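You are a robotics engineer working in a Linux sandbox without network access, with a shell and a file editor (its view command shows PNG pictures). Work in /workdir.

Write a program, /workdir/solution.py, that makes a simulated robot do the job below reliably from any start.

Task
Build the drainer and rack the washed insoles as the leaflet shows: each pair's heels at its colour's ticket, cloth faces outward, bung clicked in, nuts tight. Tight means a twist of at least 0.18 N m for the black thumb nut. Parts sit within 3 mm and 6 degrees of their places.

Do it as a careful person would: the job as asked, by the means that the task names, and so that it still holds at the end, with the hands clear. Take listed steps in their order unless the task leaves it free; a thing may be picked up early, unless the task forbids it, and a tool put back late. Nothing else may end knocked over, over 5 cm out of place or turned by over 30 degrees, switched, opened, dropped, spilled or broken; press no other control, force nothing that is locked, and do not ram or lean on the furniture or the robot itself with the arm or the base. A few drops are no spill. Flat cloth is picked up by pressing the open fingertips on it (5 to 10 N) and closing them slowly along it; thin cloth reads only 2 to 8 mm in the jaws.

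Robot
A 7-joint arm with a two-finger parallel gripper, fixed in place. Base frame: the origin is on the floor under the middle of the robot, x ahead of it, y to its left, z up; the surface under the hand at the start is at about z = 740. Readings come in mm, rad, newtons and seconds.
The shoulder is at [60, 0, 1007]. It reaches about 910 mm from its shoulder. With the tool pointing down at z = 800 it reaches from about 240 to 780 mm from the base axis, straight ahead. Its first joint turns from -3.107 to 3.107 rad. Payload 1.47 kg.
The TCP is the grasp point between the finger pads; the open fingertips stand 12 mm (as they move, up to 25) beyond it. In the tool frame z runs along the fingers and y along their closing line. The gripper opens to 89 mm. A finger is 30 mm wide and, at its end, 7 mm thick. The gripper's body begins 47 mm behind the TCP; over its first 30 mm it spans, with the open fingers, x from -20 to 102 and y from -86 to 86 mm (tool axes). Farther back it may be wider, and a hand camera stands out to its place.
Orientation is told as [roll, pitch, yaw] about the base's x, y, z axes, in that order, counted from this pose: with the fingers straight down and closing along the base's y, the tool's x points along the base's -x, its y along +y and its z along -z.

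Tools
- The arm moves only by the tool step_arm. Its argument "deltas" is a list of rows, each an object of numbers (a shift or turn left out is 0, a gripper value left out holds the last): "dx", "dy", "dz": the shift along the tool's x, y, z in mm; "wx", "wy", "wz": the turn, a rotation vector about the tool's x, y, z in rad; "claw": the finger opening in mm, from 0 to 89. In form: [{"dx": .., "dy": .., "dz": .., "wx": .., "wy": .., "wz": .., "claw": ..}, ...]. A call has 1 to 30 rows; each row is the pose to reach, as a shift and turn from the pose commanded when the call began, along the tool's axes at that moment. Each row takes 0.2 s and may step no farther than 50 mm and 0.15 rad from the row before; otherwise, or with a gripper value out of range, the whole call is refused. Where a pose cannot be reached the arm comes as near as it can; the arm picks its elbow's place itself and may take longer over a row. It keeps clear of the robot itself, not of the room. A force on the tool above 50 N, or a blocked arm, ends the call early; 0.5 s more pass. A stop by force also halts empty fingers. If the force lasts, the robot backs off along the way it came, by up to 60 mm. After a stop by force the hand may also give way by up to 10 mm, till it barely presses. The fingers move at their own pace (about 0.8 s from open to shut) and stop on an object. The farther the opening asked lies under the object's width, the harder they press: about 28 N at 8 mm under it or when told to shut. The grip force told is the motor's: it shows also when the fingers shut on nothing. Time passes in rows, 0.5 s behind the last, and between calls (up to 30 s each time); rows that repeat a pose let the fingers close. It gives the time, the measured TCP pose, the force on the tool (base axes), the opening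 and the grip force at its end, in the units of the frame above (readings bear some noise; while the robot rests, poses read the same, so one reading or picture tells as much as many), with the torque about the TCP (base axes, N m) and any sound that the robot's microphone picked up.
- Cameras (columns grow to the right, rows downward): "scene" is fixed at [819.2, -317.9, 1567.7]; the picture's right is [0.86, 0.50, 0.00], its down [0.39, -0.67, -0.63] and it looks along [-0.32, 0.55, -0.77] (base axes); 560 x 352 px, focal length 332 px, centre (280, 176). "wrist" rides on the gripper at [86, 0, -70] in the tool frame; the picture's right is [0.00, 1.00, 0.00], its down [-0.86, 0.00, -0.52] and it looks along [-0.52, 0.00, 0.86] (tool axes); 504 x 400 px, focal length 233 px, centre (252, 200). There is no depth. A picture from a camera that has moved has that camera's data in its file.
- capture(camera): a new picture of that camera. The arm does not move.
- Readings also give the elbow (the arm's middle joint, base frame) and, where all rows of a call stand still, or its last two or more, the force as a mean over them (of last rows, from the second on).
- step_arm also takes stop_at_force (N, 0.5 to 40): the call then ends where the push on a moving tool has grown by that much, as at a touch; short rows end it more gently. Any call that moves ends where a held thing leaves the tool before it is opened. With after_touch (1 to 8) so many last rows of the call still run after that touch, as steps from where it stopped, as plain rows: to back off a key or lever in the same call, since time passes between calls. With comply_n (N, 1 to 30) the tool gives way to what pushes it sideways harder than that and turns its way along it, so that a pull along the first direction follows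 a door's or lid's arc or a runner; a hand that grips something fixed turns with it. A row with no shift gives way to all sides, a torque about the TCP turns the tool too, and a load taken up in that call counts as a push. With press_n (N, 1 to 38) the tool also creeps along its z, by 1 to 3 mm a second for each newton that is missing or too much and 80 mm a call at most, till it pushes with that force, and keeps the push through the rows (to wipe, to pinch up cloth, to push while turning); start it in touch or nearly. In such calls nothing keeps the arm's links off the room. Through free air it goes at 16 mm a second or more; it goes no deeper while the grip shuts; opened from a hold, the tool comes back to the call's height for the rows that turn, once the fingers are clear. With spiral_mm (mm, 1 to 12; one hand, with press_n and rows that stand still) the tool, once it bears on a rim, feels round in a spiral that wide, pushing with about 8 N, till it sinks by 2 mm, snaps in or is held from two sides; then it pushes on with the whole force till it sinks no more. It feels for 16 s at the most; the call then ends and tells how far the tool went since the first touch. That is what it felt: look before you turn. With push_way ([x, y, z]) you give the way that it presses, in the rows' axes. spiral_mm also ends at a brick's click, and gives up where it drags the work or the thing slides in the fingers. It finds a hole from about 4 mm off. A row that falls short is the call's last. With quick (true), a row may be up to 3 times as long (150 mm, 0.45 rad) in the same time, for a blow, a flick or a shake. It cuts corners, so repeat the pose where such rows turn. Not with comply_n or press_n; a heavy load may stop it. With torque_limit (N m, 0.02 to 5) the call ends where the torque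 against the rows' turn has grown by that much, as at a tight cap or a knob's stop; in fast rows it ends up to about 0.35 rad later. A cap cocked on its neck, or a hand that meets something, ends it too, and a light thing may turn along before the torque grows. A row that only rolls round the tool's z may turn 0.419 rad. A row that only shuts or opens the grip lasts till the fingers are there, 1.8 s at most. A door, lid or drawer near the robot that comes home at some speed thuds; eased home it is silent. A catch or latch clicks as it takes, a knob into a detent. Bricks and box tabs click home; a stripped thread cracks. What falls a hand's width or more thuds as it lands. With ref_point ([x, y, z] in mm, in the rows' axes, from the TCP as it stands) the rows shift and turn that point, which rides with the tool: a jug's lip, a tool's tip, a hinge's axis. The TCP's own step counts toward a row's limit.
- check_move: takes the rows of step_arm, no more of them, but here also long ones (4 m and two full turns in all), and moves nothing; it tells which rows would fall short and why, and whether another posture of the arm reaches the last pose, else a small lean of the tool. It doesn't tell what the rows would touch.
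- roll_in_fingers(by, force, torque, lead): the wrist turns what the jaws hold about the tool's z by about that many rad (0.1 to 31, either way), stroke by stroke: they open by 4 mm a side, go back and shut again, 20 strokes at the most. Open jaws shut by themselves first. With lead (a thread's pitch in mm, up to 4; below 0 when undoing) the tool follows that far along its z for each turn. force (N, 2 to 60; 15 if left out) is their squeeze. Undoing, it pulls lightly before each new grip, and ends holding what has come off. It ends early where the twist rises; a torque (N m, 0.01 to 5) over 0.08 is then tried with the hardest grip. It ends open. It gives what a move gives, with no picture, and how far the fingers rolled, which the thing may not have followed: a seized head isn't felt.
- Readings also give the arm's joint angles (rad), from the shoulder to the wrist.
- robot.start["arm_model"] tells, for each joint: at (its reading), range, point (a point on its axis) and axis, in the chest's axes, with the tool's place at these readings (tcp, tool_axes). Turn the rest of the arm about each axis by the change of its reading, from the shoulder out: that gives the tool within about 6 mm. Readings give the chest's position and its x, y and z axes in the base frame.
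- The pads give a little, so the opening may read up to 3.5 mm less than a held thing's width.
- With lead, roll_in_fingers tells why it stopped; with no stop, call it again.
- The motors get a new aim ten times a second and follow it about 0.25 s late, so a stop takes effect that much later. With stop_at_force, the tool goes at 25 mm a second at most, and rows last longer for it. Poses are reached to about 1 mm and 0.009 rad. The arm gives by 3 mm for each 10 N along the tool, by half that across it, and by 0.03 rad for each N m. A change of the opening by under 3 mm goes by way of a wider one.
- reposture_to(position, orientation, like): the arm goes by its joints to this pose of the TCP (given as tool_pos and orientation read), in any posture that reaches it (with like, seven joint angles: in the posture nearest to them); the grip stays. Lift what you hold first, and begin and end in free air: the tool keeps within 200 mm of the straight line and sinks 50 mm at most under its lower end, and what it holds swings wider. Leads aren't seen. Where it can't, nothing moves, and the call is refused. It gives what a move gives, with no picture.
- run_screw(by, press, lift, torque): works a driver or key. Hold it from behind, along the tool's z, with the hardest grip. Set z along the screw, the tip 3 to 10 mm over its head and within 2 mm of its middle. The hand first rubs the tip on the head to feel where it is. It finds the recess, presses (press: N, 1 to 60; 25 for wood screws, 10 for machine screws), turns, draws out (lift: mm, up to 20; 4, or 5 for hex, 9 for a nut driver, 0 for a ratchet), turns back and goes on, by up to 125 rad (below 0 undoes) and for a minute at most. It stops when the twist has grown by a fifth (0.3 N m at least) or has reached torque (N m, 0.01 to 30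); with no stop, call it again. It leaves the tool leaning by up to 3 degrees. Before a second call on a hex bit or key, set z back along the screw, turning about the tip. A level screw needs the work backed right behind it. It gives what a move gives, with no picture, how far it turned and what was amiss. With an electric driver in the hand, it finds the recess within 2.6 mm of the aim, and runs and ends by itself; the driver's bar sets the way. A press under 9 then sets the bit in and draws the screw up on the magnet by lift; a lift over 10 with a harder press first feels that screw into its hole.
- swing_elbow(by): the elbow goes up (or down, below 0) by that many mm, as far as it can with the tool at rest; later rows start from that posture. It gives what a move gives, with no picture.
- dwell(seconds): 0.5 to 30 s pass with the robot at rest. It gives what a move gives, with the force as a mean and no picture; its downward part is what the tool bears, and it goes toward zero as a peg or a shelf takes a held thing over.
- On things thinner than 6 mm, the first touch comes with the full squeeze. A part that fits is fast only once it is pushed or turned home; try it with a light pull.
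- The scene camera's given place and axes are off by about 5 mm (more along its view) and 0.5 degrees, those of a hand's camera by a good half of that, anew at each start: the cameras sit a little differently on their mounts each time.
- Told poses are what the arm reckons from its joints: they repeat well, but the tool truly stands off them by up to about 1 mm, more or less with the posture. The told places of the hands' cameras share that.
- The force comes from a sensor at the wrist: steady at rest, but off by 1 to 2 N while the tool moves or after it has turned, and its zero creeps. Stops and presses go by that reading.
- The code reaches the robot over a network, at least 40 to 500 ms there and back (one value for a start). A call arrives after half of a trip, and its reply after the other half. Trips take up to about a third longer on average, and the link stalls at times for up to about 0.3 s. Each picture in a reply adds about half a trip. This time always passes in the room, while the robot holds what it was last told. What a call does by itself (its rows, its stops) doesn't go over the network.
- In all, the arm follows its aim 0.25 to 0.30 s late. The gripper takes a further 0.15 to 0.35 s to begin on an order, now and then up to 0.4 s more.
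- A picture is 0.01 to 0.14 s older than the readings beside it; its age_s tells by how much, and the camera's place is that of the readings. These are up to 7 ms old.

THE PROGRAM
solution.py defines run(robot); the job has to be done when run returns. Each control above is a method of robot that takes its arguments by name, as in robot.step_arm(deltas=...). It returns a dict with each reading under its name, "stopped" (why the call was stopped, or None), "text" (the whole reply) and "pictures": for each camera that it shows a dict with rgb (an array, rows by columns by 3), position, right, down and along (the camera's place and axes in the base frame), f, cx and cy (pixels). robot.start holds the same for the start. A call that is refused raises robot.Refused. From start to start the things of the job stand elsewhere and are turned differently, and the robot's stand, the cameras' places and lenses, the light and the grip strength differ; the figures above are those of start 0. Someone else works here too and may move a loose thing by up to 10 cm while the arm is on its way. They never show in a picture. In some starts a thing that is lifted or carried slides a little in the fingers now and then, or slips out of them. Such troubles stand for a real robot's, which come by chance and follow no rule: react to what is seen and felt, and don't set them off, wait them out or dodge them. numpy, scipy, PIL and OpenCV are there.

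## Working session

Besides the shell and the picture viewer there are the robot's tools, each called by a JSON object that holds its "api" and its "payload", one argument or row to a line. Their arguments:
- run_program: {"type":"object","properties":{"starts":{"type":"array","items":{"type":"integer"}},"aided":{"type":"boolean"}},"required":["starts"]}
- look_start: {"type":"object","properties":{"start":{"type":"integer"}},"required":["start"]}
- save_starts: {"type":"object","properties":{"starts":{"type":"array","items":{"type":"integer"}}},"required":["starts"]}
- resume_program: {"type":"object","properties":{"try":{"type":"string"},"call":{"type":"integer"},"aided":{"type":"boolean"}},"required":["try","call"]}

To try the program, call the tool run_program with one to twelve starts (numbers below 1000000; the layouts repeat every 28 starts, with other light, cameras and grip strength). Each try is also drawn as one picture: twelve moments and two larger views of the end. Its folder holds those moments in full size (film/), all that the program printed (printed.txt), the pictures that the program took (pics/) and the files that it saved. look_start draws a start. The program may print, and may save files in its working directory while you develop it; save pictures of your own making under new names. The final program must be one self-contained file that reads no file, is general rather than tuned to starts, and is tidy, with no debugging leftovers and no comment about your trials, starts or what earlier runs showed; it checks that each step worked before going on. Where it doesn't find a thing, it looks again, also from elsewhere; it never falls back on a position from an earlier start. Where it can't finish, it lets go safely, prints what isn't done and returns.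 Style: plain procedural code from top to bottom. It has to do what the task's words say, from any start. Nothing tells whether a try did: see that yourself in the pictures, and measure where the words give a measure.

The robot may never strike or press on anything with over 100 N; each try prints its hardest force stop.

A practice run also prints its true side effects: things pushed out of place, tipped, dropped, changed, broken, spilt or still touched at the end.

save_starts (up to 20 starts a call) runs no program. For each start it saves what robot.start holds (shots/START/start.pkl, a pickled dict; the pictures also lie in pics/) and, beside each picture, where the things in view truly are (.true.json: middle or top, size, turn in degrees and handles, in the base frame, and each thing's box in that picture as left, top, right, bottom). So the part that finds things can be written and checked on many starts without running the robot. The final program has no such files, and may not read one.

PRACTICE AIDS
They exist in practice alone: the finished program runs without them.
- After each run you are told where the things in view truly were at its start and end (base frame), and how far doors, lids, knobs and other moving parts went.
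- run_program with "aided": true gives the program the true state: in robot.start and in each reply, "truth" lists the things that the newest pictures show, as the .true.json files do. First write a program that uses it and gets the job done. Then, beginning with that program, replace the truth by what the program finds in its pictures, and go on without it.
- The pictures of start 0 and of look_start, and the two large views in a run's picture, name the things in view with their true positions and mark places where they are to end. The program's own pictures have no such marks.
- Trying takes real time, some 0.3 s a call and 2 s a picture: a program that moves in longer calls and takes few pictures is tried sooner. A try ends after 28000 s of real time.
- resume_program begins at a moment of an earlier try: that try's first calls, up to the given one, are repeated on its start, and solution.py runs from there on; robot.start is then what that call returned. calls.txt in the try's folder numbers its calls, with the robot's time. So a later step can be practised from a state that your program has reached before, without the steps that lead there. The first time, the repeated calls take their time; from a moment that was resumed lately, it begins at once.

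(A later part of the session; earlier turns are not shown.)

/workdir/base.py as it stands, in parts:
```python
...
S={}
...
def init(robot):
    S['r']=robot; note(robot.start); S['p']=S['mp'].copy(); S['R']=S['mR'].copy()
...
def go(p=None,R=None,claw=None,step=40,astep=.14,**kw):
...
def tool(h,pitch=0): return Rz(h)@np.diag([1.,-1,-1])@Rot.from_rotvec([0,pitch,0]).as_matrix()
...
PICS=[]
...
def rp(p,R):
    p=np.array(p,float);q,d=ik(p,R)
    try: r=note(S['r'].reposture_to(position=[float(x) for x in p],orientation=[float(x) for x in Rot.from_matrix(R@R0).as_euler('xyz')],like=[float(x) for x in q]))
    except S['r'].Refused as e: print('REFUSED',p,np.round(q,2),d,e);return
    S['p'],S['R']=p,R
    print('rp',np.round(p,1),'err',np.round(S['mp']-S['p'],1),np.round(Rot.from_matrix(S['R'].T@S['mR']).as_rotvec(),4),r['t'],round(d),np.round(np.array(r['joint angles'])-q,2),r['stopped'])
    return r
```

View /workdir/v/a.png

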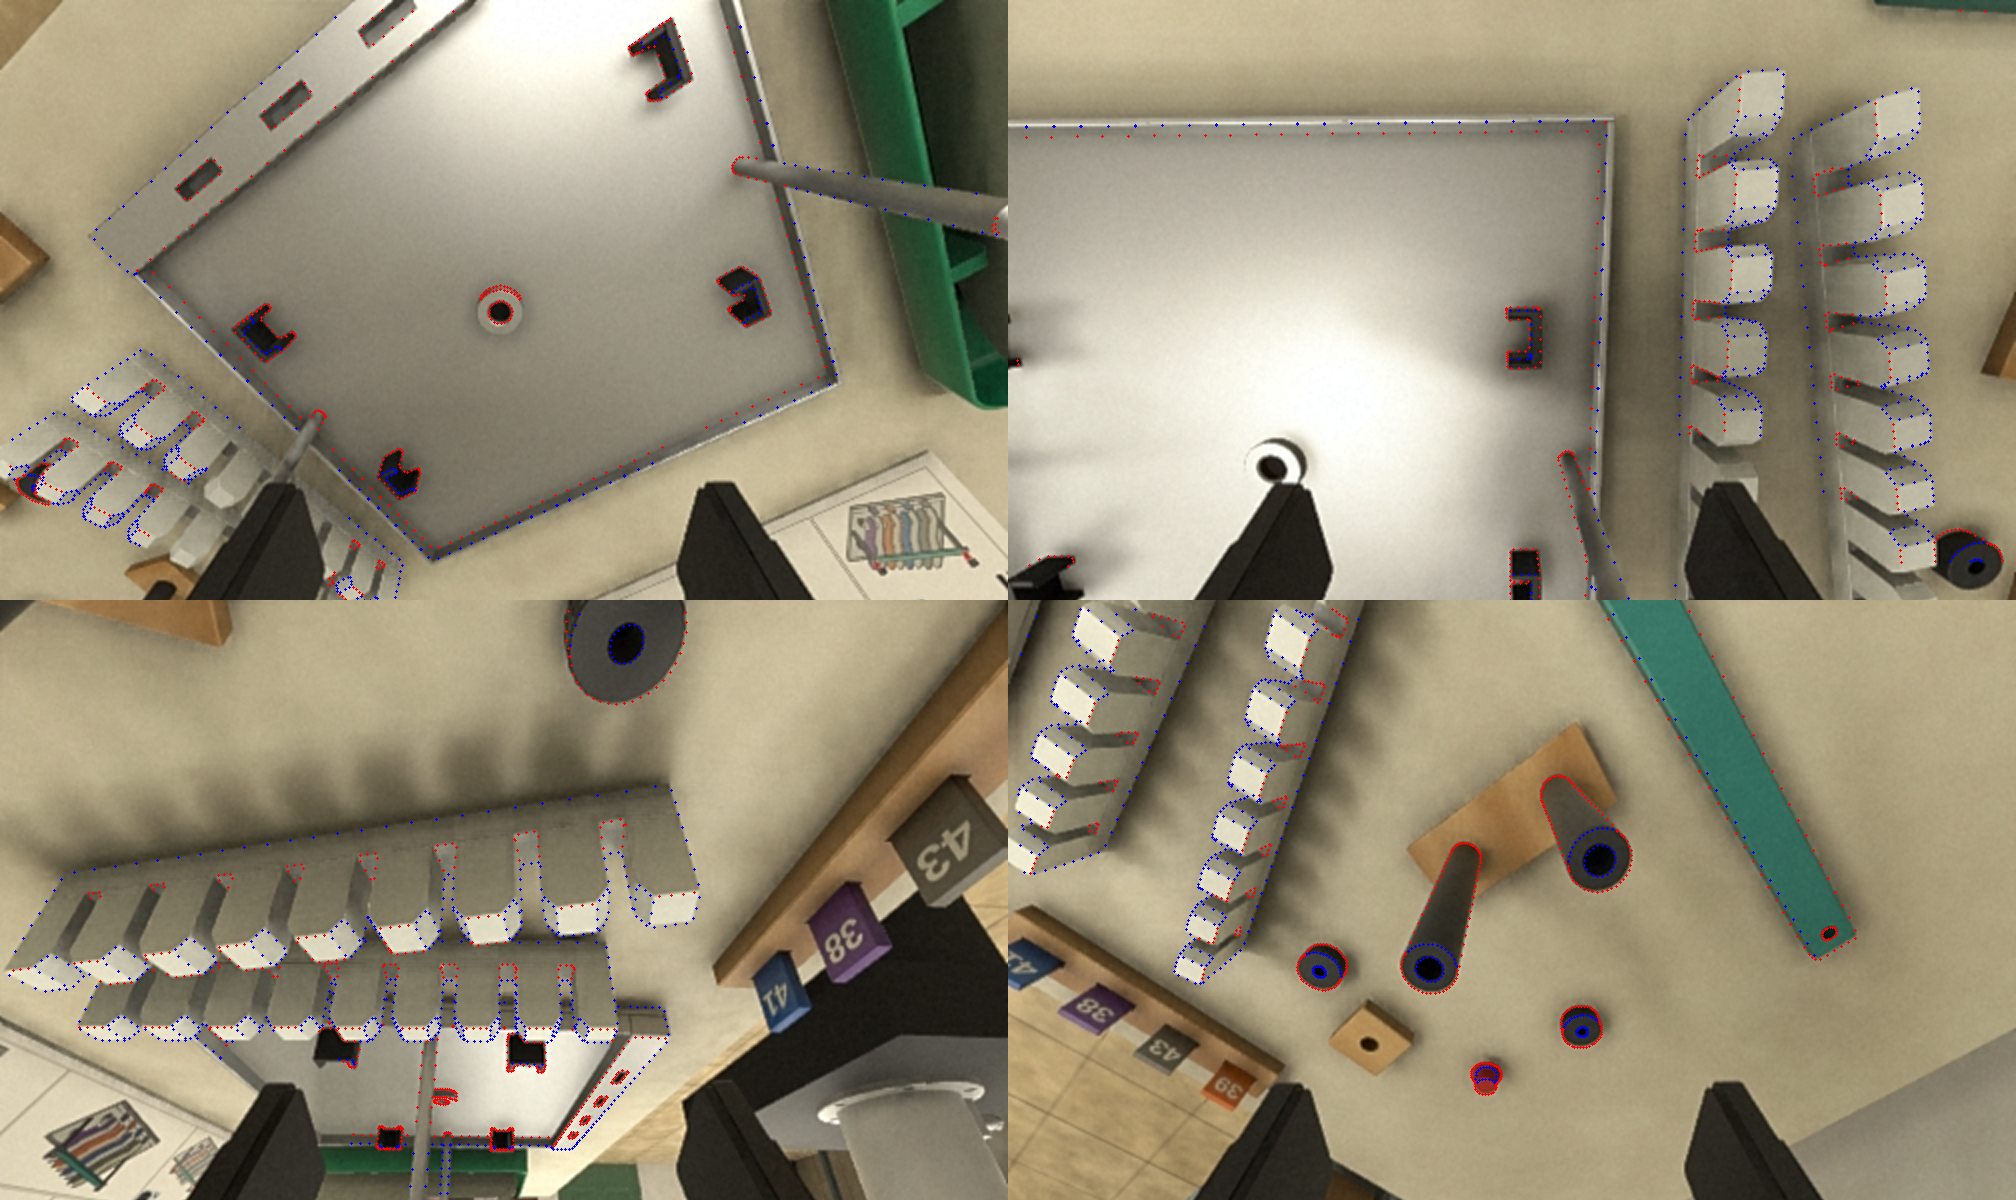

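```bash
cd /workdir && ls -la && ls src runs shots | head -100 && cat base.py && cat u.py
```

```text
total 11984
drwxr-xr-x  8 agent agent     4096 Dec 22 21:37 .
drwxr-xr-x 22 root  root      4096 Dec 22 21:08 ..
-rw-r--r--  1 agent agent     2413 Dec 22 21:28 ba.py
-rw-r--r--  1 agent agent     5298 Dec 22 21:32 base.py
-rw-r--r--  1 agent agent      294 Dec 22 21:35 d6.py
-rw-r--r--  1 agent agent     1288 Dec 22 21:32 ex1.py
-rw-r--r--  1 agent agent     3124 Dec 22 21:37 geo.pkl
-rw-r--r--  1 agent agent     6210 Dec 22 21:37 geo.py
-rw-r--r--  1 agent agent      426 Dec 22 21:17 mont.py
drwxr-xr-x  2 agent agent     4096 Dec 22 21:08 pics
drwxr-xr-x  7 agent agent     4096 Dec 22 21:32 runs
drwxr-xr-x 42 agent agent     4096 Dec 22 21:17 shots
-rw-r--r--  1 agent agent     6586 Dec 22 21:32 solution.py
drwxr-xr-x  2 agent agent     4096 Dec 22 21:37 src
drwxr-xr-x  3 agent agent     4096 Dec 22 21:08 start0
-rw-r--r--  1 agent agent 12185984 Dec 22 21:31 top.npy
-rw-r--r--  1 agent agent     2619 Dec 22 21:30 u.py
drwxr-xr-x  2 agent agent     4096 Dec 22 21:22 v
runs:
002_start1
004_start1
005_start1
006_start1
007_start1

shots:
0
1
10
11
12
13
14
15
16
17
18
19
2
20
21
22
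23
24
25
26
27
28
29
3
30
31
32
33
34
35
4
5
56
57
6
7
8
84
85
9

src:
a_geom.py
c_edges.py
import numpy as np, cv2, json, pickle
from scipy.spatial.transform import Rotation as Rot
R0=np.diag([-1.,1.,-1.])
S={}
def rot_of(o): return Rot.from_euler('xyz',o).as_matrix()@R0
def down(yaw): return rot_of([0,0,yaw])
def init(robot):
    S['r']=robot; note(robot.start); S['p']=S['mp'].copy(); S['R']=S['mR'].copy()
def note(r):
    S['last']=r
    if 'tool_pos' in r: S['mp']=np.array(r['tool_pos'],float);S['mR']=rot_of(r['orientation'])
    return r
def row(p,R,claw=None):
    d=S['R'].T@(p-S['p']);w=Rot.from_matrix(S['R'].T@R).as_rotvec()
    r=dict(zip(('dx','dy','dz','wx','wy','wz'),map(float,(*d,*w))))
    if claw is not None: r['claw']=float(claw)
    return r
def go(p=None,R=None,claw=None,step=40,astep=.14,**kw):
    p=S['p'] if p is None else np.array(p,float);R=S['R'] if R is None else R
    p0,Ra=S['p'],S['R'];w=Rot.from_matrix(Ra.T@R).as_rotvec()
    n=max(1,int(np.ceil(max(np.linalg.norm(p-p0)/step,np.linalg.norm(w)/astep))))
    poses=[(p0+(p-p0)*k/n,Ra@Rot.from_rotvec(w*k/n).as_matrix()) for k in range(1,n+1)]
    for i in range(0,n,20):
        ch=poses[i:i+20]
        r=note(S['r'].step_arm(deltas=[row(a,b,claw) for a,b in ch],**kw))
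        S['p'],S['R']=ch[-1]
        e=np.linalg.norm(S['mp']-S['p'])
        if r['stopped'] or e>5:
            print('STOP',r['text']);S['p'],S['R']=S['mp'].copy(),S['mR'].copy();break
    print('go',np.round(S['p'],1),'err',np.round(S['mp']-S['p'],1),np.round(Rot.from_matrix(S['R'].T@S['mR']).as_rotvec(),4),r['ft_force'],r['gripper_width'],r['t'],r['joint angles'],list(r.get('pictures',{})))
    return r
CAMP=np.array([86,0,-70.]);CAMR=np.array([[0,1,0],[-.856,0,-.517],[-.517,0,.856]]).T
def campose(eye,tgt,dn):
    a=np.array(tgt,float)-eye;a/=np.linalg.norm(a);d=np.array(dn,float);d-=a*(d@a);d/=np.linalg.norm(d);r=np.cross(d,a)
    R=Rot.from_matrix(np.c_[r,d,a]@CAMR.T).as_matrix()
    return eye-R@CAMP,R
SH=np.array([60,0,1007.])
def Rz(a): return Rot.from_rotvec([0,0,a]).as_matrix()
def polar(p,R):
    az=np.arctan2(p[1],p[0]-60);L=Rz(-az)@R
    z=L[:,2];ax=np.cross([0,0,-1.],z);s=np.linalg.norm(ax);t=ax/max(s,1e-9)*np.arctan2(s,-z[2])
    x=Rot.from_rotvec(-t).apply(L[:,0])
    return np.array([np.hypot(p[1],p[0]-60),az,p[2],t[0],t[1],np.arctan2(x[1],x[0])])
def unpolar(c):
    return np.array([60+c[0]*np.cos(c[1]),c[0]*np.sin(c[1]),c[2]]),Rz(c[1])@Rot.from_rotvec([c[3],c[4],0]).as_matrix()@Rz(c[5])@np.diag([1.,-1,-1])
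def tool(h,pitch=0): return Rz(h)@np.diag([1.,-1,-1])@Rot.from_rotvec([0,pitch,0]).as_matrix()
def send(poses,claw=None,**kw):
    for i in range(0,len(poses),18):
        ch=poses[i:i+18]
        r=note(S['r'].step_arm(deltas=[row(a,b,claw) for a,b in ch],**kw))
        S['p'],S['R']=ch[-1]
        if r['stopped'] or np.linalg.norm(S['mp']-S['p'])>8:
            print('STOP',r['text']);S['p'],S['R']=S['mp'].copy(),S['mR'].copy();break
    print('go',np.round(S['p'],1),'err',np.round(S['mp']-S['p'],1),np.round(Rot.from_matrix(S['R'].T@S['mR']).as_rotvec(),4),r['ft_force'],r['gripper_width'],r['t'],r['joint angles'])
    return r
def arc(pa,Ra,p,R,first=True):
    a=polar(pa,Ra);b=polar(np.array(p,float),R)
    if first: a[5]+=2*np.pi*np.round((-S['last']['joint angles'][6]-a[5])/(2*np.pi))
    for n in range(1,200):
        ps=[unpolar(a+(b-a)*k/n) for k in range(n+1)]
        if all(np.linalg.norm(x[0]-y[0])<45 and Rot.from_matrix(x[1].T@y[1]).magnitude()<.145 for x,y in zip(ps,ps[1:])): return ps[1:]
def trav(p,R,zs=960,claw=None):
    p=np.array(p,float);a=S['p'].copy();a[2]=max(a[2],zs);b=p.copy();b[2]=max(b[2],zs)
    return send(arc(S['p'],S['R'],a,S['R'])+arc(a,S['R'],b,R)+arc(b,R,p,R,False)+[(p,R)]*2,claw)
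PICS=[]
def snap(tag,cam='wrist'):
    r=S['r'].capture(camera=cam);p=r['pictures'][cam];p['tag']=tag;p['tp']=S['mp'];p['tR']=S['mR'];p['w']=S['last']['gripper_width'];PICS.append(p)
    for t in r.get('truth',[]):
        if str(t) not in S.setdefault('seen',set()): print(t);S['seen'].add(str(t))
def aim(t,h,dist,pitch=0,up=0.2):
    R=tool(h,pitch);d=R@CAMR@np.array([0,-up,1]);d/=np.linalg.norm(d)
    return np.array(t)-d*dist-R@CAMP,R
def ik(p,R):
    z=R[:,2];F=p-246.8*z-SH;a5=F/np.linalg.norm(F)
    for _ in range(12):
        u=a5-z*(a5@z);u/=np.linalg.norm(u);W=F-76*u;d=np.linalg.norm(W)
        q1=np.arctan2(W[1],W[0])
        bend=np.arccos(np.clip((d*d-297.7**2-351.2**2)/(2*297.7*351.2),-1,1))
        up=np.arctan2(np.hypot(W[0],W[1]),W[2])-np.arctan2(351.2*np.sin(bend),297.7+351.2*np.cos(bend))
        fore=up+bend+.2225
        a5=np.array([np.sin(fore)*np.cos(q1),np.sin(fore)*np.sin(q1),np.cos(fore)])
    a4=np.array([-np.sin(q1),np.cos(q1),0]);a6=np.cross(u,z)
    return [q1,up-.1773,0,fore-up+.1773,np.arctan2(np.cross(a4,a6)@a5,a4@a6),np.arccos(a5@z),np.arctan2(np.cross(u,R[:,0])@z,u@R[:,0])],d
def rp(p,R):
    p=np.array(p,float);q,d=ik(p,R)
    try: r=note(S['r'].reposture_to(position=[float(x) for x in p],orientation=[float(x) for x in Rot.from_matrix(R@R0).as_euler('xyz')],like=[float(x) for x in q]))
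    except S['r'].Refused as e: print('REFUSED',p,np.round(q,2),d,e);return
    S['p'],S['R']=p,R
    print('rp',np.round(p,1),'err',np.round(S['mp']-S['p'],1),np.round(Rot.from_matrix(S['R'].T@S['mR']).as_rotvec(),4),r['t'],round(d),np.round(np.array(r['joint angles'])-q,2),r['stopped'])
    return r
import pickle,cv2,numpy as np,json
def load(i): return pickle.load(open(f'/workdir/shots/{i}/start.pkl','rb'))
def ray(p,u,v): return np.array(p['along'])+np.array(p['right'])*(u-p['cx'])/p['f']+np.array(p['down'])*(v-p['cy'])/p['f']
def onz(p,u,v,z):
    r=ray(p,u,v); return np.array(p['position'])+r*(z-p['position'][2])/r[2]
def proj(p,P):
    d=np.asarray(P,float)-p['position']; z=d@p['along']
    return np.stack([p['cx']+p['f']*(d@p['right'])/z,p['cy']+p['f']*(d@p['down'])/z],-1)
def pic(path):
    p=json.load(open(path.replace('.png','.json')))
    for k in('position','right','down','along'): p[k]=np.array(p[k])
    p['rgb']=cv2.imread(path)[:,:,::-1].copy(); return p
def tri(obs):
    A=np.zeros((3,3));b=np.zeros(3)
    for p,u,v in obs:
        r=ray(p,u,v);r/=np.linalg.norm(r);M=np.eye(3)-np.outer(r,r);A+=M;b+=M@p['position']
    return np.linalg.solve(A,b)
def ortho(p,c,yaw,z,w,h,res=0.5):
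    a=np.radians(yaw);ex=np.array([np.cos(a),np.sin(a),0]);ey=np.array([-np.sin(a),np.cos(a),0])
    X,Y=np.meshgrid(np.arange(-w/2,w/2,res)+res/2,-(np.arange(-h/2,h/2,res)+res/2))
    P=np.array([c[0],c[1],z])+X[...,None]*ex+Y[...,None]*ey
    uv=proj(p,P).astype(np.float32)-0.5
    return cv2.remap(p['rgb'],uv[...,0],uv[...,1],cv2.INTER_CUBIC)
def save(n,im,k=1):
    if k!=1: im=cv2.resize(im,None,fx=k,fy=k,interpolation=cv2.INTER_CUBIC)
    cv2.imwrite('/workdir/v/'+n+'.png',im[:,:,::-1] if im.ndim==3 else im)
def grid(ims,c):
    ims=list(ims)
    while len(ims)%c: ims.append(np.zeros_like(ims[0]))
    return np.vstack([np.hstack(ims[j:j+c]) for j in range(0,len(ims),c)])
def drawbox(im,p,t,k,col=(255,0,255)):
    a=np.radians(t['yaw']);R=np.array([[np.cos(a),-np.sin(a),0],[np.sin(a),np.cos(a),0],[0,0,1]])
    C=np.array([[x,y,z] for x in(-.5,.5) for y in(-.5,.5) for z in(-.5,.5)])
    uv=proj(p,(C*t['size'])@R.T+t['centre'])*k
    for i in range(8):
        for j in range(i):
            if abs(C[i]-C[j]).sum()==1: cv2.line(im,tuple(uv[i].astype(int)),tuple(uv[j].astype(int)),col,1)
def plane(p,o,ex,ey,w,h,res=0.2,g=10):
    X,Y=np.meshgrid(np.arange(-w/2,w/2,res)+res/2,-(np.arange(-h/2,h/2,res)+res/2))
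    P=np.array(o,float)+X[...,None]*np.array(ex)+Y[...,None]*np.array(ey)
    uv=proj(p,P).astype(np.float32)-0.5
    im=cv2.remap(p['rgb'],uv[...,0],uv[...,1],cv2.INTER_CUBIC)
    im=(255*(im/255.)**.75).astype(np.uint8)
    if g:
      for x in np.arange(-(w//2//g)*g,w/2,g):
        for y in np.arange(-(h//2//g)*g,h/2,g):
            cv2.circle(im,(int((x+w/2)/res),int((h/2-y)/res)),3 if x==0 and y==0 else 1,(255,0,0) if x%(5*g) or y%(5*g) else (0,0,255),-1)
    return im
```

```bash
cd /workdir && cat src/a_geom.py src/c_edges.py && cat geo.py
```

```text
# ---------------------------------------------------------------- poses and shapes

def pose(x=0.0, y=0.0, z=0.0, yaw=0.0):
    c, s = np.cos(yaw), np.sin(yaw)
    return np.array([[c, -s, 0, x], [s, c, 0, y], [0, 0, 1, z], [0, 0, 0, 1.0]])


def twist(shift=(0, 0, 0), turn=(0, 0, 0)):
    frame = np.eye(4)
    frame[:3, :3] = Rotation.from_rotvec(np.array(turn, float)).as_matrix()
    frame[:3, 3] = shift
    return frame


def apply(frame, points):
    return np.asarray(points, float) @ frame[:3, :3].T + frame[:3, 3]


def raised(frame, height):
    return pose(z=height) @ frame


def turn_of(frame):
    return Rotation.from_matrix(frame[:3, :3]).as_rotvec()


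def yaw_of(frame):
    return np.arctan2(frame[1, 0], frame[0, 0])


def unit(vectors):
    return vectors / np.maximum(norm(vectors, axis=-1, keepdims=True), 1e-9)


def rectangle(x0, x1, y0, y1):
    return [(x0, y0), (x1, y0), (x1, y1), (x0, y1)]


def circle(radius, x=0.0, y=0.0, corners=20):
    angles = np.arange(corners) * 2 * np.pi / corners
    return np.c_[x + radius * np.cos(angles), y + radius * np.sin(angles)]


def prism(outline, low, high, colour, axis=2, caps=None):
    """An outline drawn out along z (axis 2) or y (axis 1), with points along all its edges."""
    outline = np.array(outline, float)
    ahead = np.roll(outline, -1, 0)
    if np.sum(outline[:, 0] * ahead[:, 1] - outline[:, 1] * ahead[:, 0]) < 0:
        outline = outline[::-1]
    sides = np.roll(outline, -1, 0) - outline
    normals = unit(np.c_[sides[:, 1], -sides[:, 0], np.zeros(len(sides))])
    rows = []
    for i, (corner, side) in enumerate(zip(outline, sides)):
        count = int(norm(side) ** 0.7 / 1.9) + 1
        for part in (np.arange(count) + 0.5) / count:
            rows.append([(*(corner + part * side), high), (*unit(side), 0), normals[i], (0, 0, 1)])
            if high - low > 0.5:
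                rows.append([(*(corner + part * side), low), (*unit(side), 0), normals[i], (0, 0, -1)])
        count = int((high - low) ** 0.7 / 1.9 + 0.5)
        for part in (np.arange(count) + 0.5) / max(count, 1):
            rows.append([(*corner, low + part * (high - low)), (0, 0, 1), normals[i - 1], normals[i]])
    order = [0, 1, 2] if axis == 2 else [0, 2, 1]
    bounds = np.array([(*outline.min(0), low), (*outline.max(0), high)])
    return dict(outline=outline, sides=sides, order=order, bounds=bounds, edges=np.array(rows)[:, :, order],
                normals=np.vstack([normals, (0, 0, -1), (0, 0, 1)])[:, order],
                colours=np.array([colour] * len(sides) + list(caps or (colour, colour)), float))


def thing(kind, solids, frame, **more):
    return dict(kind=kind, solids=solids, pose=frame, edges=np.vstack([s['edges'] for s in solids]), **more)


def cast(things, eye, rays):
    """For each ray the distance to the nearest surface, its shaded colour and the index of its thing."""
    depth = np.where(rays[:, 2] < -1e-3, (STATE['table'] - eye[2]) / np.minimum(rays[:, 2], -1e-3), 1e5) + 1.0
    colour = np.tile(np.array(TABLE, float), (len(rays), 1))
    owner = np.full(len(rays), -1)
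    for index, item in enumerate(things):
        start, ways = apply(inv(item['pose']), eye), rays @ item['pose'][:3, :3] + 1e-9
        for solid in item['solids']:
            origin, way = start[solid['order']], ways[:, solid['order']]
            first, second = (solid['bounds'][0] - origin) / way, (solid['bounds'][1] - origin) / way
            enter, leave = np.minimum(first, second), np.maximum(first, second)
            near = np.flatnonzero(np.maximum(enter.max(1), 0) < np.minimum(leave.min(1), depth))
            if not len(near):
                continue
            way, enter, leave = way[near], enter[near, 2:], leave[near, 2:]
            offset, sides = solid['outline'] - origin[:2], solid['sides']
            cross = way[:, :1] * sides[:, 1] - way[:, 1:2] * sides[:, 0] + 1e-15
            reach = (offset[:, 0] * sides[:, 1] - offset[:, 1] * sides[:, 0]) / cross
            part = (offset[:, 0] * way[:, 1:2] - offset[:, 1] * way[:, :1]) / cross
            crossed = (part >= 0) & (part < 1) & (reach > enter)
            hits = np.where(crossed & (reach < leave) & (reach > 0), reach, np.inf)
            on_cap = (crossed.sum(1) % 2 == 1) & (enter[:, 0] > 0)
            face = np.where(on_cap, len(sides) + (way[:, 2] < 0), hits.argmin(1))
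            reach = np.where(on_cap, enter[:, 0], hits.min(1))
            closer = reach < depth[near]
            near, face = near[closer], face[closer]
            upward = np.clip(solid['normals'][face] @ item['pose'][2, :3], 0, 1)
            depth[near], owner[near] = reach[closer], index
            colour[near] = solid['colours'][face] * (0.65 + 0.35 * upward)[:, None]
    return depth, colour, owner


# ---------------------------------------------------------------- fitting shapes to pictures

def camera_of(view):
    return view['told'] @ STATE['mount'] if view['hand'] else view['told']


def project(view, points):
    local = apply(inv(camera_of(view)), points)
    return local[..., :2] / np.maximum(local[..., 2:], 1.0) * view['f'] + view['centre']


def rays_of(view, pixels):
    flat = (np.asarray(pixels, float) - view['centre']) / view['f']
    return unit(np.c_[flat, np.ones(len(flat))]) @ camera_of(view)[:3, :3].T


def sample(image, pixels, how=cv2.INTER_LINEAR):
    pixels = np.float32(pixels)
    return cv2.remap(image, pixels[..., 0], pixels[..., 1], how, borderMode=cv2.BORDER_REPLICATE)


def inside(view, pixels, border=4):
    return np.all((pixels > border) & (pixels < np.array(view['rgb'].shape[1::-1]) - 1 - border), -1)


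def seen_edges(view, item, others):
    """The edge points of a thing that a view should show: place, picture normal and change of colour."""
    frame, eye = item['pose'], camera_of(view)[:3, 3]
    point, tangent, face1, face2 = item['edges'].transpose(1, 0, 2)
    to_eye = apply(inv(frame), eye) - point
    front1, front2 = np.sum(face1 * to_eye, 1) > 0, np.sum(face2 * to_eye, 1) > 0
    pixel = project(view, apply(frame, point))
    keep = inside(view, pixel) & ((front1 != front2) | (front1 & (np.sum(face1 * face2, 1) < 0.87)))
    point, tangent, pixel, distance = point[keep], tangent[keep], pixel[keep], norm(to_eye[keep], axis=1)
    along = unit(project(view, apply(frame, point + tangent)) - pixel)
    normal = np.c_[-along[:, 1], along[:, 0]]
    scene = [item] + [other for other in others if other['solids'] is not item['solids']] + view['hand']
    depth, colour, owner = cast(scene, eye, rays_of(view, np.vstack([pixel + 0.8 * normal, pixel - 0.8 * normal])))
    depth, colour, owner = depth.reshape(2, -1), colour.reshape(2, -1, 3), owner.reshape(2, -1)
    direct = cast(scene, eye, rays_of(view, pixel))[0]
    change = colour[0] - colour[1]
    keep = (direct > distance - 1.0) & (norm(change, axis=1) > 6) & (owner == 0).any(0)
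    keep &= ~((owner > 0) & (depth < distance - 4)).any(0)
    if view['hand']:
        keep &= (owner != len(scene) - 1).all(0) | (norm(change, axis=1) > 60)
    return point[keep], normal[keep], change[keep]


def edge_strength(view, pixel, normal, change, steps):
    """How much the picture looks like the expected edge at the given steps along each normal."""
    places = pixel[:, None] + steps[:, None] * normal[:, None]
    ahead = sample(view['soft'], places + 0.7 * normal[:, None], cv2.INTER_CUBIC)
    behind = sample(view['soft'], places - 0.7 * normal[:, None], cv2.INTER_CUBIC)
    known = norm(change, axis=1) > 105
    strength = np.where(known[:, None], np.sum((ahead - behind) * unit(change)[:, None], 2),
                        norm(ahead - behind, axis=2))
    return np.maximum(strength, 0) / (50 + (ahead + behind).mean((1, 2))[:, None] / 2)


def match_edges(view, frame, edges, reach):
    """For each edge point the step along its normal to the edge in the picture, and the trust in it."""
    point, normal, change = edges
    steps = np.arange(-reach - 0.5, reach + 0.6, 0.5)
    strength = edge_strength(view, project(view, apply(frame, point)), normal, change, steps)
    left, middle, right = strength[:, :-2], strength[:, 1:-1], strength[:, 2:]
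    peaks = np.where((middle >= left) & (middle > right), middle, 0)
    best = np.argmax(peaks ** 0.7 * np.exp(-(steps[1:-1] / reach) ** 2), 1)
    left, middle, right, peak = (a[np.arange(len(best)), best] for a in (left, middle, right, peaks))
    step = steps[best + 1] + 0.25 * np.clip((right - left) / np.maximum(2 * middle - left - right, 1e-6), -1, 1)
    return step, peak ** 2 / (peak ** 2 + 0.1 ** 2)


def edge_rows(view, frame, point, normal):
    """How each edge point moves along its normal with a twist of the thing and of the camera."""
    relative = inv(camera_of(view)) @ frame
    local = apply(relative, point)
    slope = np.c_[normal, -np.sum(normal * local[:, :2], 1) / local[:, 2]] * view['f'] / local[:, 2:]
    own = slope @ relative[:3, :3]
    return np.c_[own, np.cross(point, own)], -np.c_[slope, np.cross(local, slope)]


import numpy as np,cv2,pickle,sys
from numpy.linalg import inv,norm
from scipy.spatial.transform import Rotation
from u import save,grid
from base import CAMP,CAMR
np.set_printoptions(suppress=True,precision=2,linewidth=170)
STATE=dict(table=740.,mount=np.eye(4));TABLE=(185,177,148)
exec(open('src/a_geom.py').read());exec(open('src/c_edges.py').read())
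STEEL=(185,183,172);BLACK=(55,55,52);HOLE=(20,20,18);WHITE=(215,212,192);RED=(175,40,35);TEAL=(60,128,110);WOOD=(190,140,85)
G=dict(fl=8,rim=20,rail=21,wall=3,px=152,py=144,ry=118,sy=131,sx=12.7,sw=3.7,s1=28,s2=84,by=60,bi=7.7,bo=11.7,b0=109.7,b1=119.7,b2=123.7,bz=26,rx=138,rr=4,tr=3.5,tz=150,top=169,br=13,boz=15.5,hr=6.5,hz=1,
 cl=119,cw=7,ch=48,cs=4,cz=14,cc=4,cd=6,cp=28, kr=7.5,kz=22,fr=10.5,f0=6,f1=9,sr=6,nr=13.5,nz=12,nh=4,hx=138,hh=4.4,hl=152,hw=13,ht=12,pr=9,pb=4.5,pz=145,tw=12,tt=3,th=44)
def models(g):
    g=type('g',(),g)
    pan=[prism(rectangle(-g.px+1,g.px-1,-g.py+1,g.py-1),0,g.fl,STEEL),prism(rectangle(-g.px,g.px,-g.py,-g.ry),0,g.rail,STEEL),
     prism([(g.px,-g.ry),(g.px,g.py),(-g.px,g.py),(-g.px,-g.ry),(-g.px+g.wall,-g.ry),(-g.px+g.wall,g.py-g.wall),(g.px-g.wall,g.py-g.wall),(g.px-g.wall,-g.ry)],0,g.rim,STEEL),
     prism(circle(g.br),g.fl,g.boz,STEEL),prism(circle(g.hr),g.boz,g.boz+.05,HOLE)]
    for s in(-1,1):
        pan+=[prism(rectangle(s*x-g.sx,s*x+g.sx,-g.sy-g.sw,-g.sy+g.sw),g.rail,g.rail+.05,(90,90,85)) for x in(g.s1,g.s2)]
        pan+=[prism(circle(g.rr,s*g.rx,0,16),g.fl,g.tz,STEEL),prism(circle(g.tr,s*g.rx,0,16),g.tz,g.top,STEEL)]
        pan+=[prism([(s*a,y+b) for a,b in((g.b0,-g.bo),(g.b2,-g.bo),(g.b2,g.bo),(g.b0,g.bo),(g.b0,g.bi),(g.b1,g.bi),(g.b1,-g.bi),(g.b0,-g.bi))],g.fl,g.bz,BLACK) for y in(-g.by,g.by)]
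    o=[(g.cl,g.ch),(g.cl,0),(-g.cl,0),(-g.cl,g.ch)]
    for x in (np.arange(8)-3.5)*g.cp: o+=[(x-g.cs-g.cc,g.ch),(x-g.cs,g.ch-g.cd),(x-g.cs,g.cz),(x+g.cs,g.cz),(x+g.cs,g.ch-g.cd),(x+g.cs+g.cc,g.ch)]
    comb=lambda:[prism(o,-g.cw,g.cw,WHITE,1)]
    bung=[prism(circle(g.sr),0,g.f0,RED),prism(circle(g.fr),g.f0,g.f1,RED),prism(circle(g.kr),g.f1,g.kz,RED)]
    nut=lambda:[prism(circle(g.nr),0,g.nz,BLACK),prism(circle(g.nh),g.nz,g.nz+.05,HOLE)]
    han=[prism(rectangle(-g.hl,g.hl,-g.hw,g.hw),0,g.ht,TEAL)]+[prism(circle(g.hh,s*g.hx),g.ht,g.ht+.05,HOLE) for s in(-1,1)]
    post=lambda:[prism(circle(g.pr),10,g.pz,BLACK),prism(circle(g.pb),g.pz,g.pz+.05,HOLE)]
    return [pan,comb(),comb(),bung,nut(),nut(),han,post(),post()]
def handm(w):
    return [prism(rectangle(-17,17,s*(w/2-1),s*(w/2+20)),-30,27,BLACK) for s in(-1,1)]+[prism(rectangle(-20,20,s*(w/2-1),s*(w/2+60)),-80,-15,BLACK) for s in(-1,1)]+[prism(rectangle(-40,40,-60,60),-150,-45,BLACK)]
def mk(p,mix):
    T=np.eye(4);T[:3,:3]=Rotation.from_matrix(np.c_[p['right'],p['down'],p['along']]).as_matrix();T[:3,3]=p['position']
    H=np.eye(4);H[:3,:3]=p['tR'];H[:3,3]=p['tp'];C=np.eye(4);C[:3,:3]=Rotation.from_matrix(CAMR).as_matrix();C[:3,3]=CAMP
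    D=inv(T)@H@C;T=T@twist(D[:3,3]*mix[0],turn_of(D)*mix[1])
    return dict(told=T,f=p['f'],centre=np.array([p['cx'],p['cy']])-.5,rgb=p['rgb'],soft=cv2.GaussianBlur(np.float32(p['rgb']),(0,0),.6),hand=[thing('hand',handm(p['w']),H)])
def draw(v,T,k=3):
    im=cv2.resize(v['rgb'],None,fx=k,fy=k,interpolation=cv2.INTER_CUBIC)
    for t in T:
        e=seen_edges(v,t,T)
        for q,c in zip(project(v,apply(t['pose'],e[0])),e[2]): cv2.circle(im,tuple(np.int32((q+.5)*k)),1,(255,0,0) if norm(c)>105 else (0,0,255),-1)
    return im
if __name__=='__main__':
  mix=(float(sys.argv[1]),float(sys.argv[2]))
  P=pickle.load(open('runs/006_start1/pics.pkl','rb'));Q=pickle.load(open('runs/007_start1/pics.pkl','rb'))
  V=[mk(p,mix) for p in P[:29]+Q[:3]+Q[9:]]
  r=np.radians
  poses=[pose(483,-4,740,r(-89.6)),pose(512,-204,740,r(4)),pose(509,-270,740,r(14)),pose(438,-484,740),pose(516,-500,740),pose(427,-348,740),pose(676,-412,740,r(-93)),pose(543,-365,740),pose(602,-376,740)]
  STATE['mount']=twist([-0.29,0.71,2.18],np.array([1.79,7.27,-2.5])/1000)
  try: G,poses,STATE['mount']=pickle.load(open('geo.pkl','rb'));its=(2,1.5,1.5)
  except: its=(4,4,3,3,2,2,1.5)
  K=list(G);nP=len(poses)*6
  for reach in its:
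    T=[thing('',m,p) for m,p in zip(models(G),poses)]
    dE=[{} for t in T]
    for k in K:
        for e in(1e-3,-1e-3):
            M=[thing('',m,None)['edges'] for m in models({**G,k:G[k]+e})]
            if all(m.shape==t['edges'].shape for m,t in zip(M,T)):break
        for i,(m,t) in enumerate(zip(M,T)):
            d=(m[:,0]-t['edges'][:,0])/e
            if abs(d).max()>1e-6:dE[i][K.index(k)]=d
    from scipy.spatial import cKDTree
    KT=[cKDTree(t['edges'][:,0]) for t in T]
    n=nP+7+len(K);A=np.zeros((n,n));b=np.zeros(n);rs=[];pv=[]
    for v in V:
        Av=np.diag([1,1,1,1e6,1e6,1e6])*.3;bv=np.zeros(6)
        for i,t in enumerate(T):
            e=seen_edges(v,t,T)
            if len(e[0])<5: continue
            st,w=match_edges(v,t['pose'],e,reach);w=w/(1+(st/(reach/4))**2)
            Jo,Jc=edge_rows(v,t['pose'],e[0],e[1]);J=np.zeros((len(st),n));J[:,i*6:i*6+6]=Jo;J[:,nP:nP+6]=Jc
            J[:,nP+6]=np.sum((project(v,apply(t['pose'],e[0]))-v['centre'])*e[1],1)/v['f']
            idx=KT[i].query(e[0])[1]
            for k,d in dE[i].items(): J[:,nP+7+k]=np.sum(Jo[:,:3]*d[idx],1)
            A+=J.T@(J*w[:,None]);b+=J.T@(w*st);rs.append(abs(st[w>.2]))
            Av+=Jc.T@(Jc*w[:,None]);bv+=Jc.T@(w*st)
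        pv.append(np.linalg.solve(Av,bv)*[1,1,1,1e3,1e3,1e3])
    pr=np.r_[np.tile([.01,.01,1e5,1e9,1e9,100],len(T)),[.01]*3,[10]*3,1e6,[.5]*len(K)];pr[2]=.01
    x=np.linalg.solve(A+np.diag(pr),b)
    poses=[p@twist(x[i*6:i*6+3],x[i*6+3:i*6+6]) for i,p in enumerate(poses)]
    for p in poses:p[2,3]=poses[0][2,3]
    STATE['mount']=STATE['mount']@twist(x[nP:nP+3],x[nP+3:nP+6])
    for k,d in zip(K,x[nP+7:]):G[k]+=d
    print(reach,np.median(np.concatenate(rs)),STATE['mount'][:3,3],turn_of(STATE['mount'])*1000,np.std(pv,0))
  print({k:round(float(v),2) for k,v in G.items()})
  for p in poses:print(p[:3,3],round(np.degrees(yaw_of(p)),2),end='; ')
  pickle.dump((G,poses,STATE['mount']),open('geo.pkl','wb'))
  T=[thing('',m,p) for m,p in zip(models(G),poses)]
  save('a',grid([draw(V[i],T,2)[:600] for i in (5,14,21,35)],2))
```

View /workdir/start0/pics/000_scene.png

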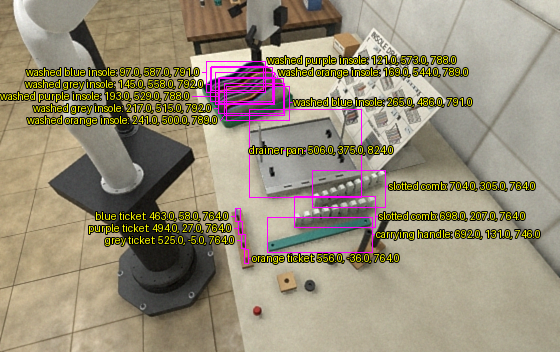

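View /workdir/start0/pics/000_wrist.png

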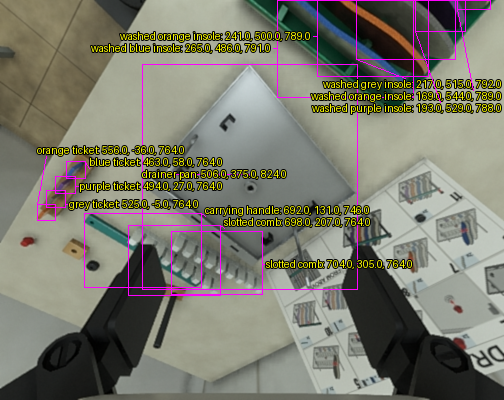

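```bash
cd /workdir && cat ex1.py && cat > ex2.py <<'EOF'
def run(robot):
    init(robot)
    print({k:v for k,v in robot.start.items() if k not in('pictures','truth','text','arm_model')})
    for c,p in robot.start['pictures'].items():
        p['tag']='start_'+c;p['tp']=S['mp'];p['tR']=S['mR'];p['w']=S['last']['gripper_width'];PICS.append(p)
    az0=np.arctan2(S['p'][1],S['p'][0]-60)
    go(np.r_[S['p'][:2],1130],claw=89)
    T=list(robot.start.get('truth',[]))
    for da in (.75,.25,-.25,-.7,-1.15):
        a=az0+da
        rp([60+470*np.cos(a),470*np.sin(a),1130],tool(a,.25))
        r=robot.capture(camera='wrist');p=r['pictures']['wrist'];p['tag']='survey';p['tp']=S['mp'];p['tR']=S['mR'];p['w']=S['last']['gripper_width'];PICS.append(p)
        T+=r.get('truth',[])
    r=robot.capture(camera='scene');p=r['pictures']['scene'];p['tag']='scene';PICS.append(p)
    T+=r.get('truth',[])
    pickle.dump((PICS,T),open('pics.pkl','wb'))
    print('ok')
EOF
cat base.py ex2.py | sed "s/^    print('go'/    #/; s/^    print('rp'/    #/; s/^    print({k:v/    #/" > solution.py
```

```text
def run(robot):
    init(robot)
    for a in (-.7,-.1,.5,1.1):
        rp([60+470*np.cos(a),470*np.sin(a),1130],tool(a,.25));snap('survey')
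    for h in (-1.5,0.07,1.64,3.2):
        rp(*aim([521,315,790],h,260));snap('crate')
    rp(*aim([515,413,790],1.64,200,-.6,0));snap('crate')
    rp([500,300,1000],tool(0));rp([520,200,1000],tool(-1.5))
    rp(*aim([530,240,820],-1.5,260,-.5,0));snap('crate')
    rp([520,0,1000],tool(-1.5))
    for h in (-2.2,-.7,.8):
        rp(*aim([575,-368,885],h,140));snap('post')
    for h in (1.5,0,-1.6):
        rp([610,-370,935],tool(h));snap('handle')
    rp([560,-520,930],tool(-.6,.2));rp([600,-530,800],tool(-.2,.2));snap('handle')
    for h in (-.2,-1.4):
        rp(*aim([519,-498,750],h,120));snap('nut')
    rp([470,-430,950],tool(-1.4))
    rp([380,-540,900],tool(-1.))
    for w in (89,40,20,6):
        rp([380,-540,780],tool(-1.));send([(S['p'],S['R'])],w)
        r=go(S['p']-[0,0,40],step=2,stop_at_force=4)
        r=robot.dwell(seconds=.5);print(r['text'])
        go(S['p']+[0,0,30])
    rp([380,-540,960],tool(-1.))
    for p in ([560,0],[352,-4],[483,-4]):
        rp(p+[960],tool(0));rp(p+[800],tool(0))
        r=go(S['p']-[0,0,40],step=2,stop_at_force=4)
        go(S['p']+[0,0,180])
    pickle.dump(PICS,open('pics.pkl','wb'))
```

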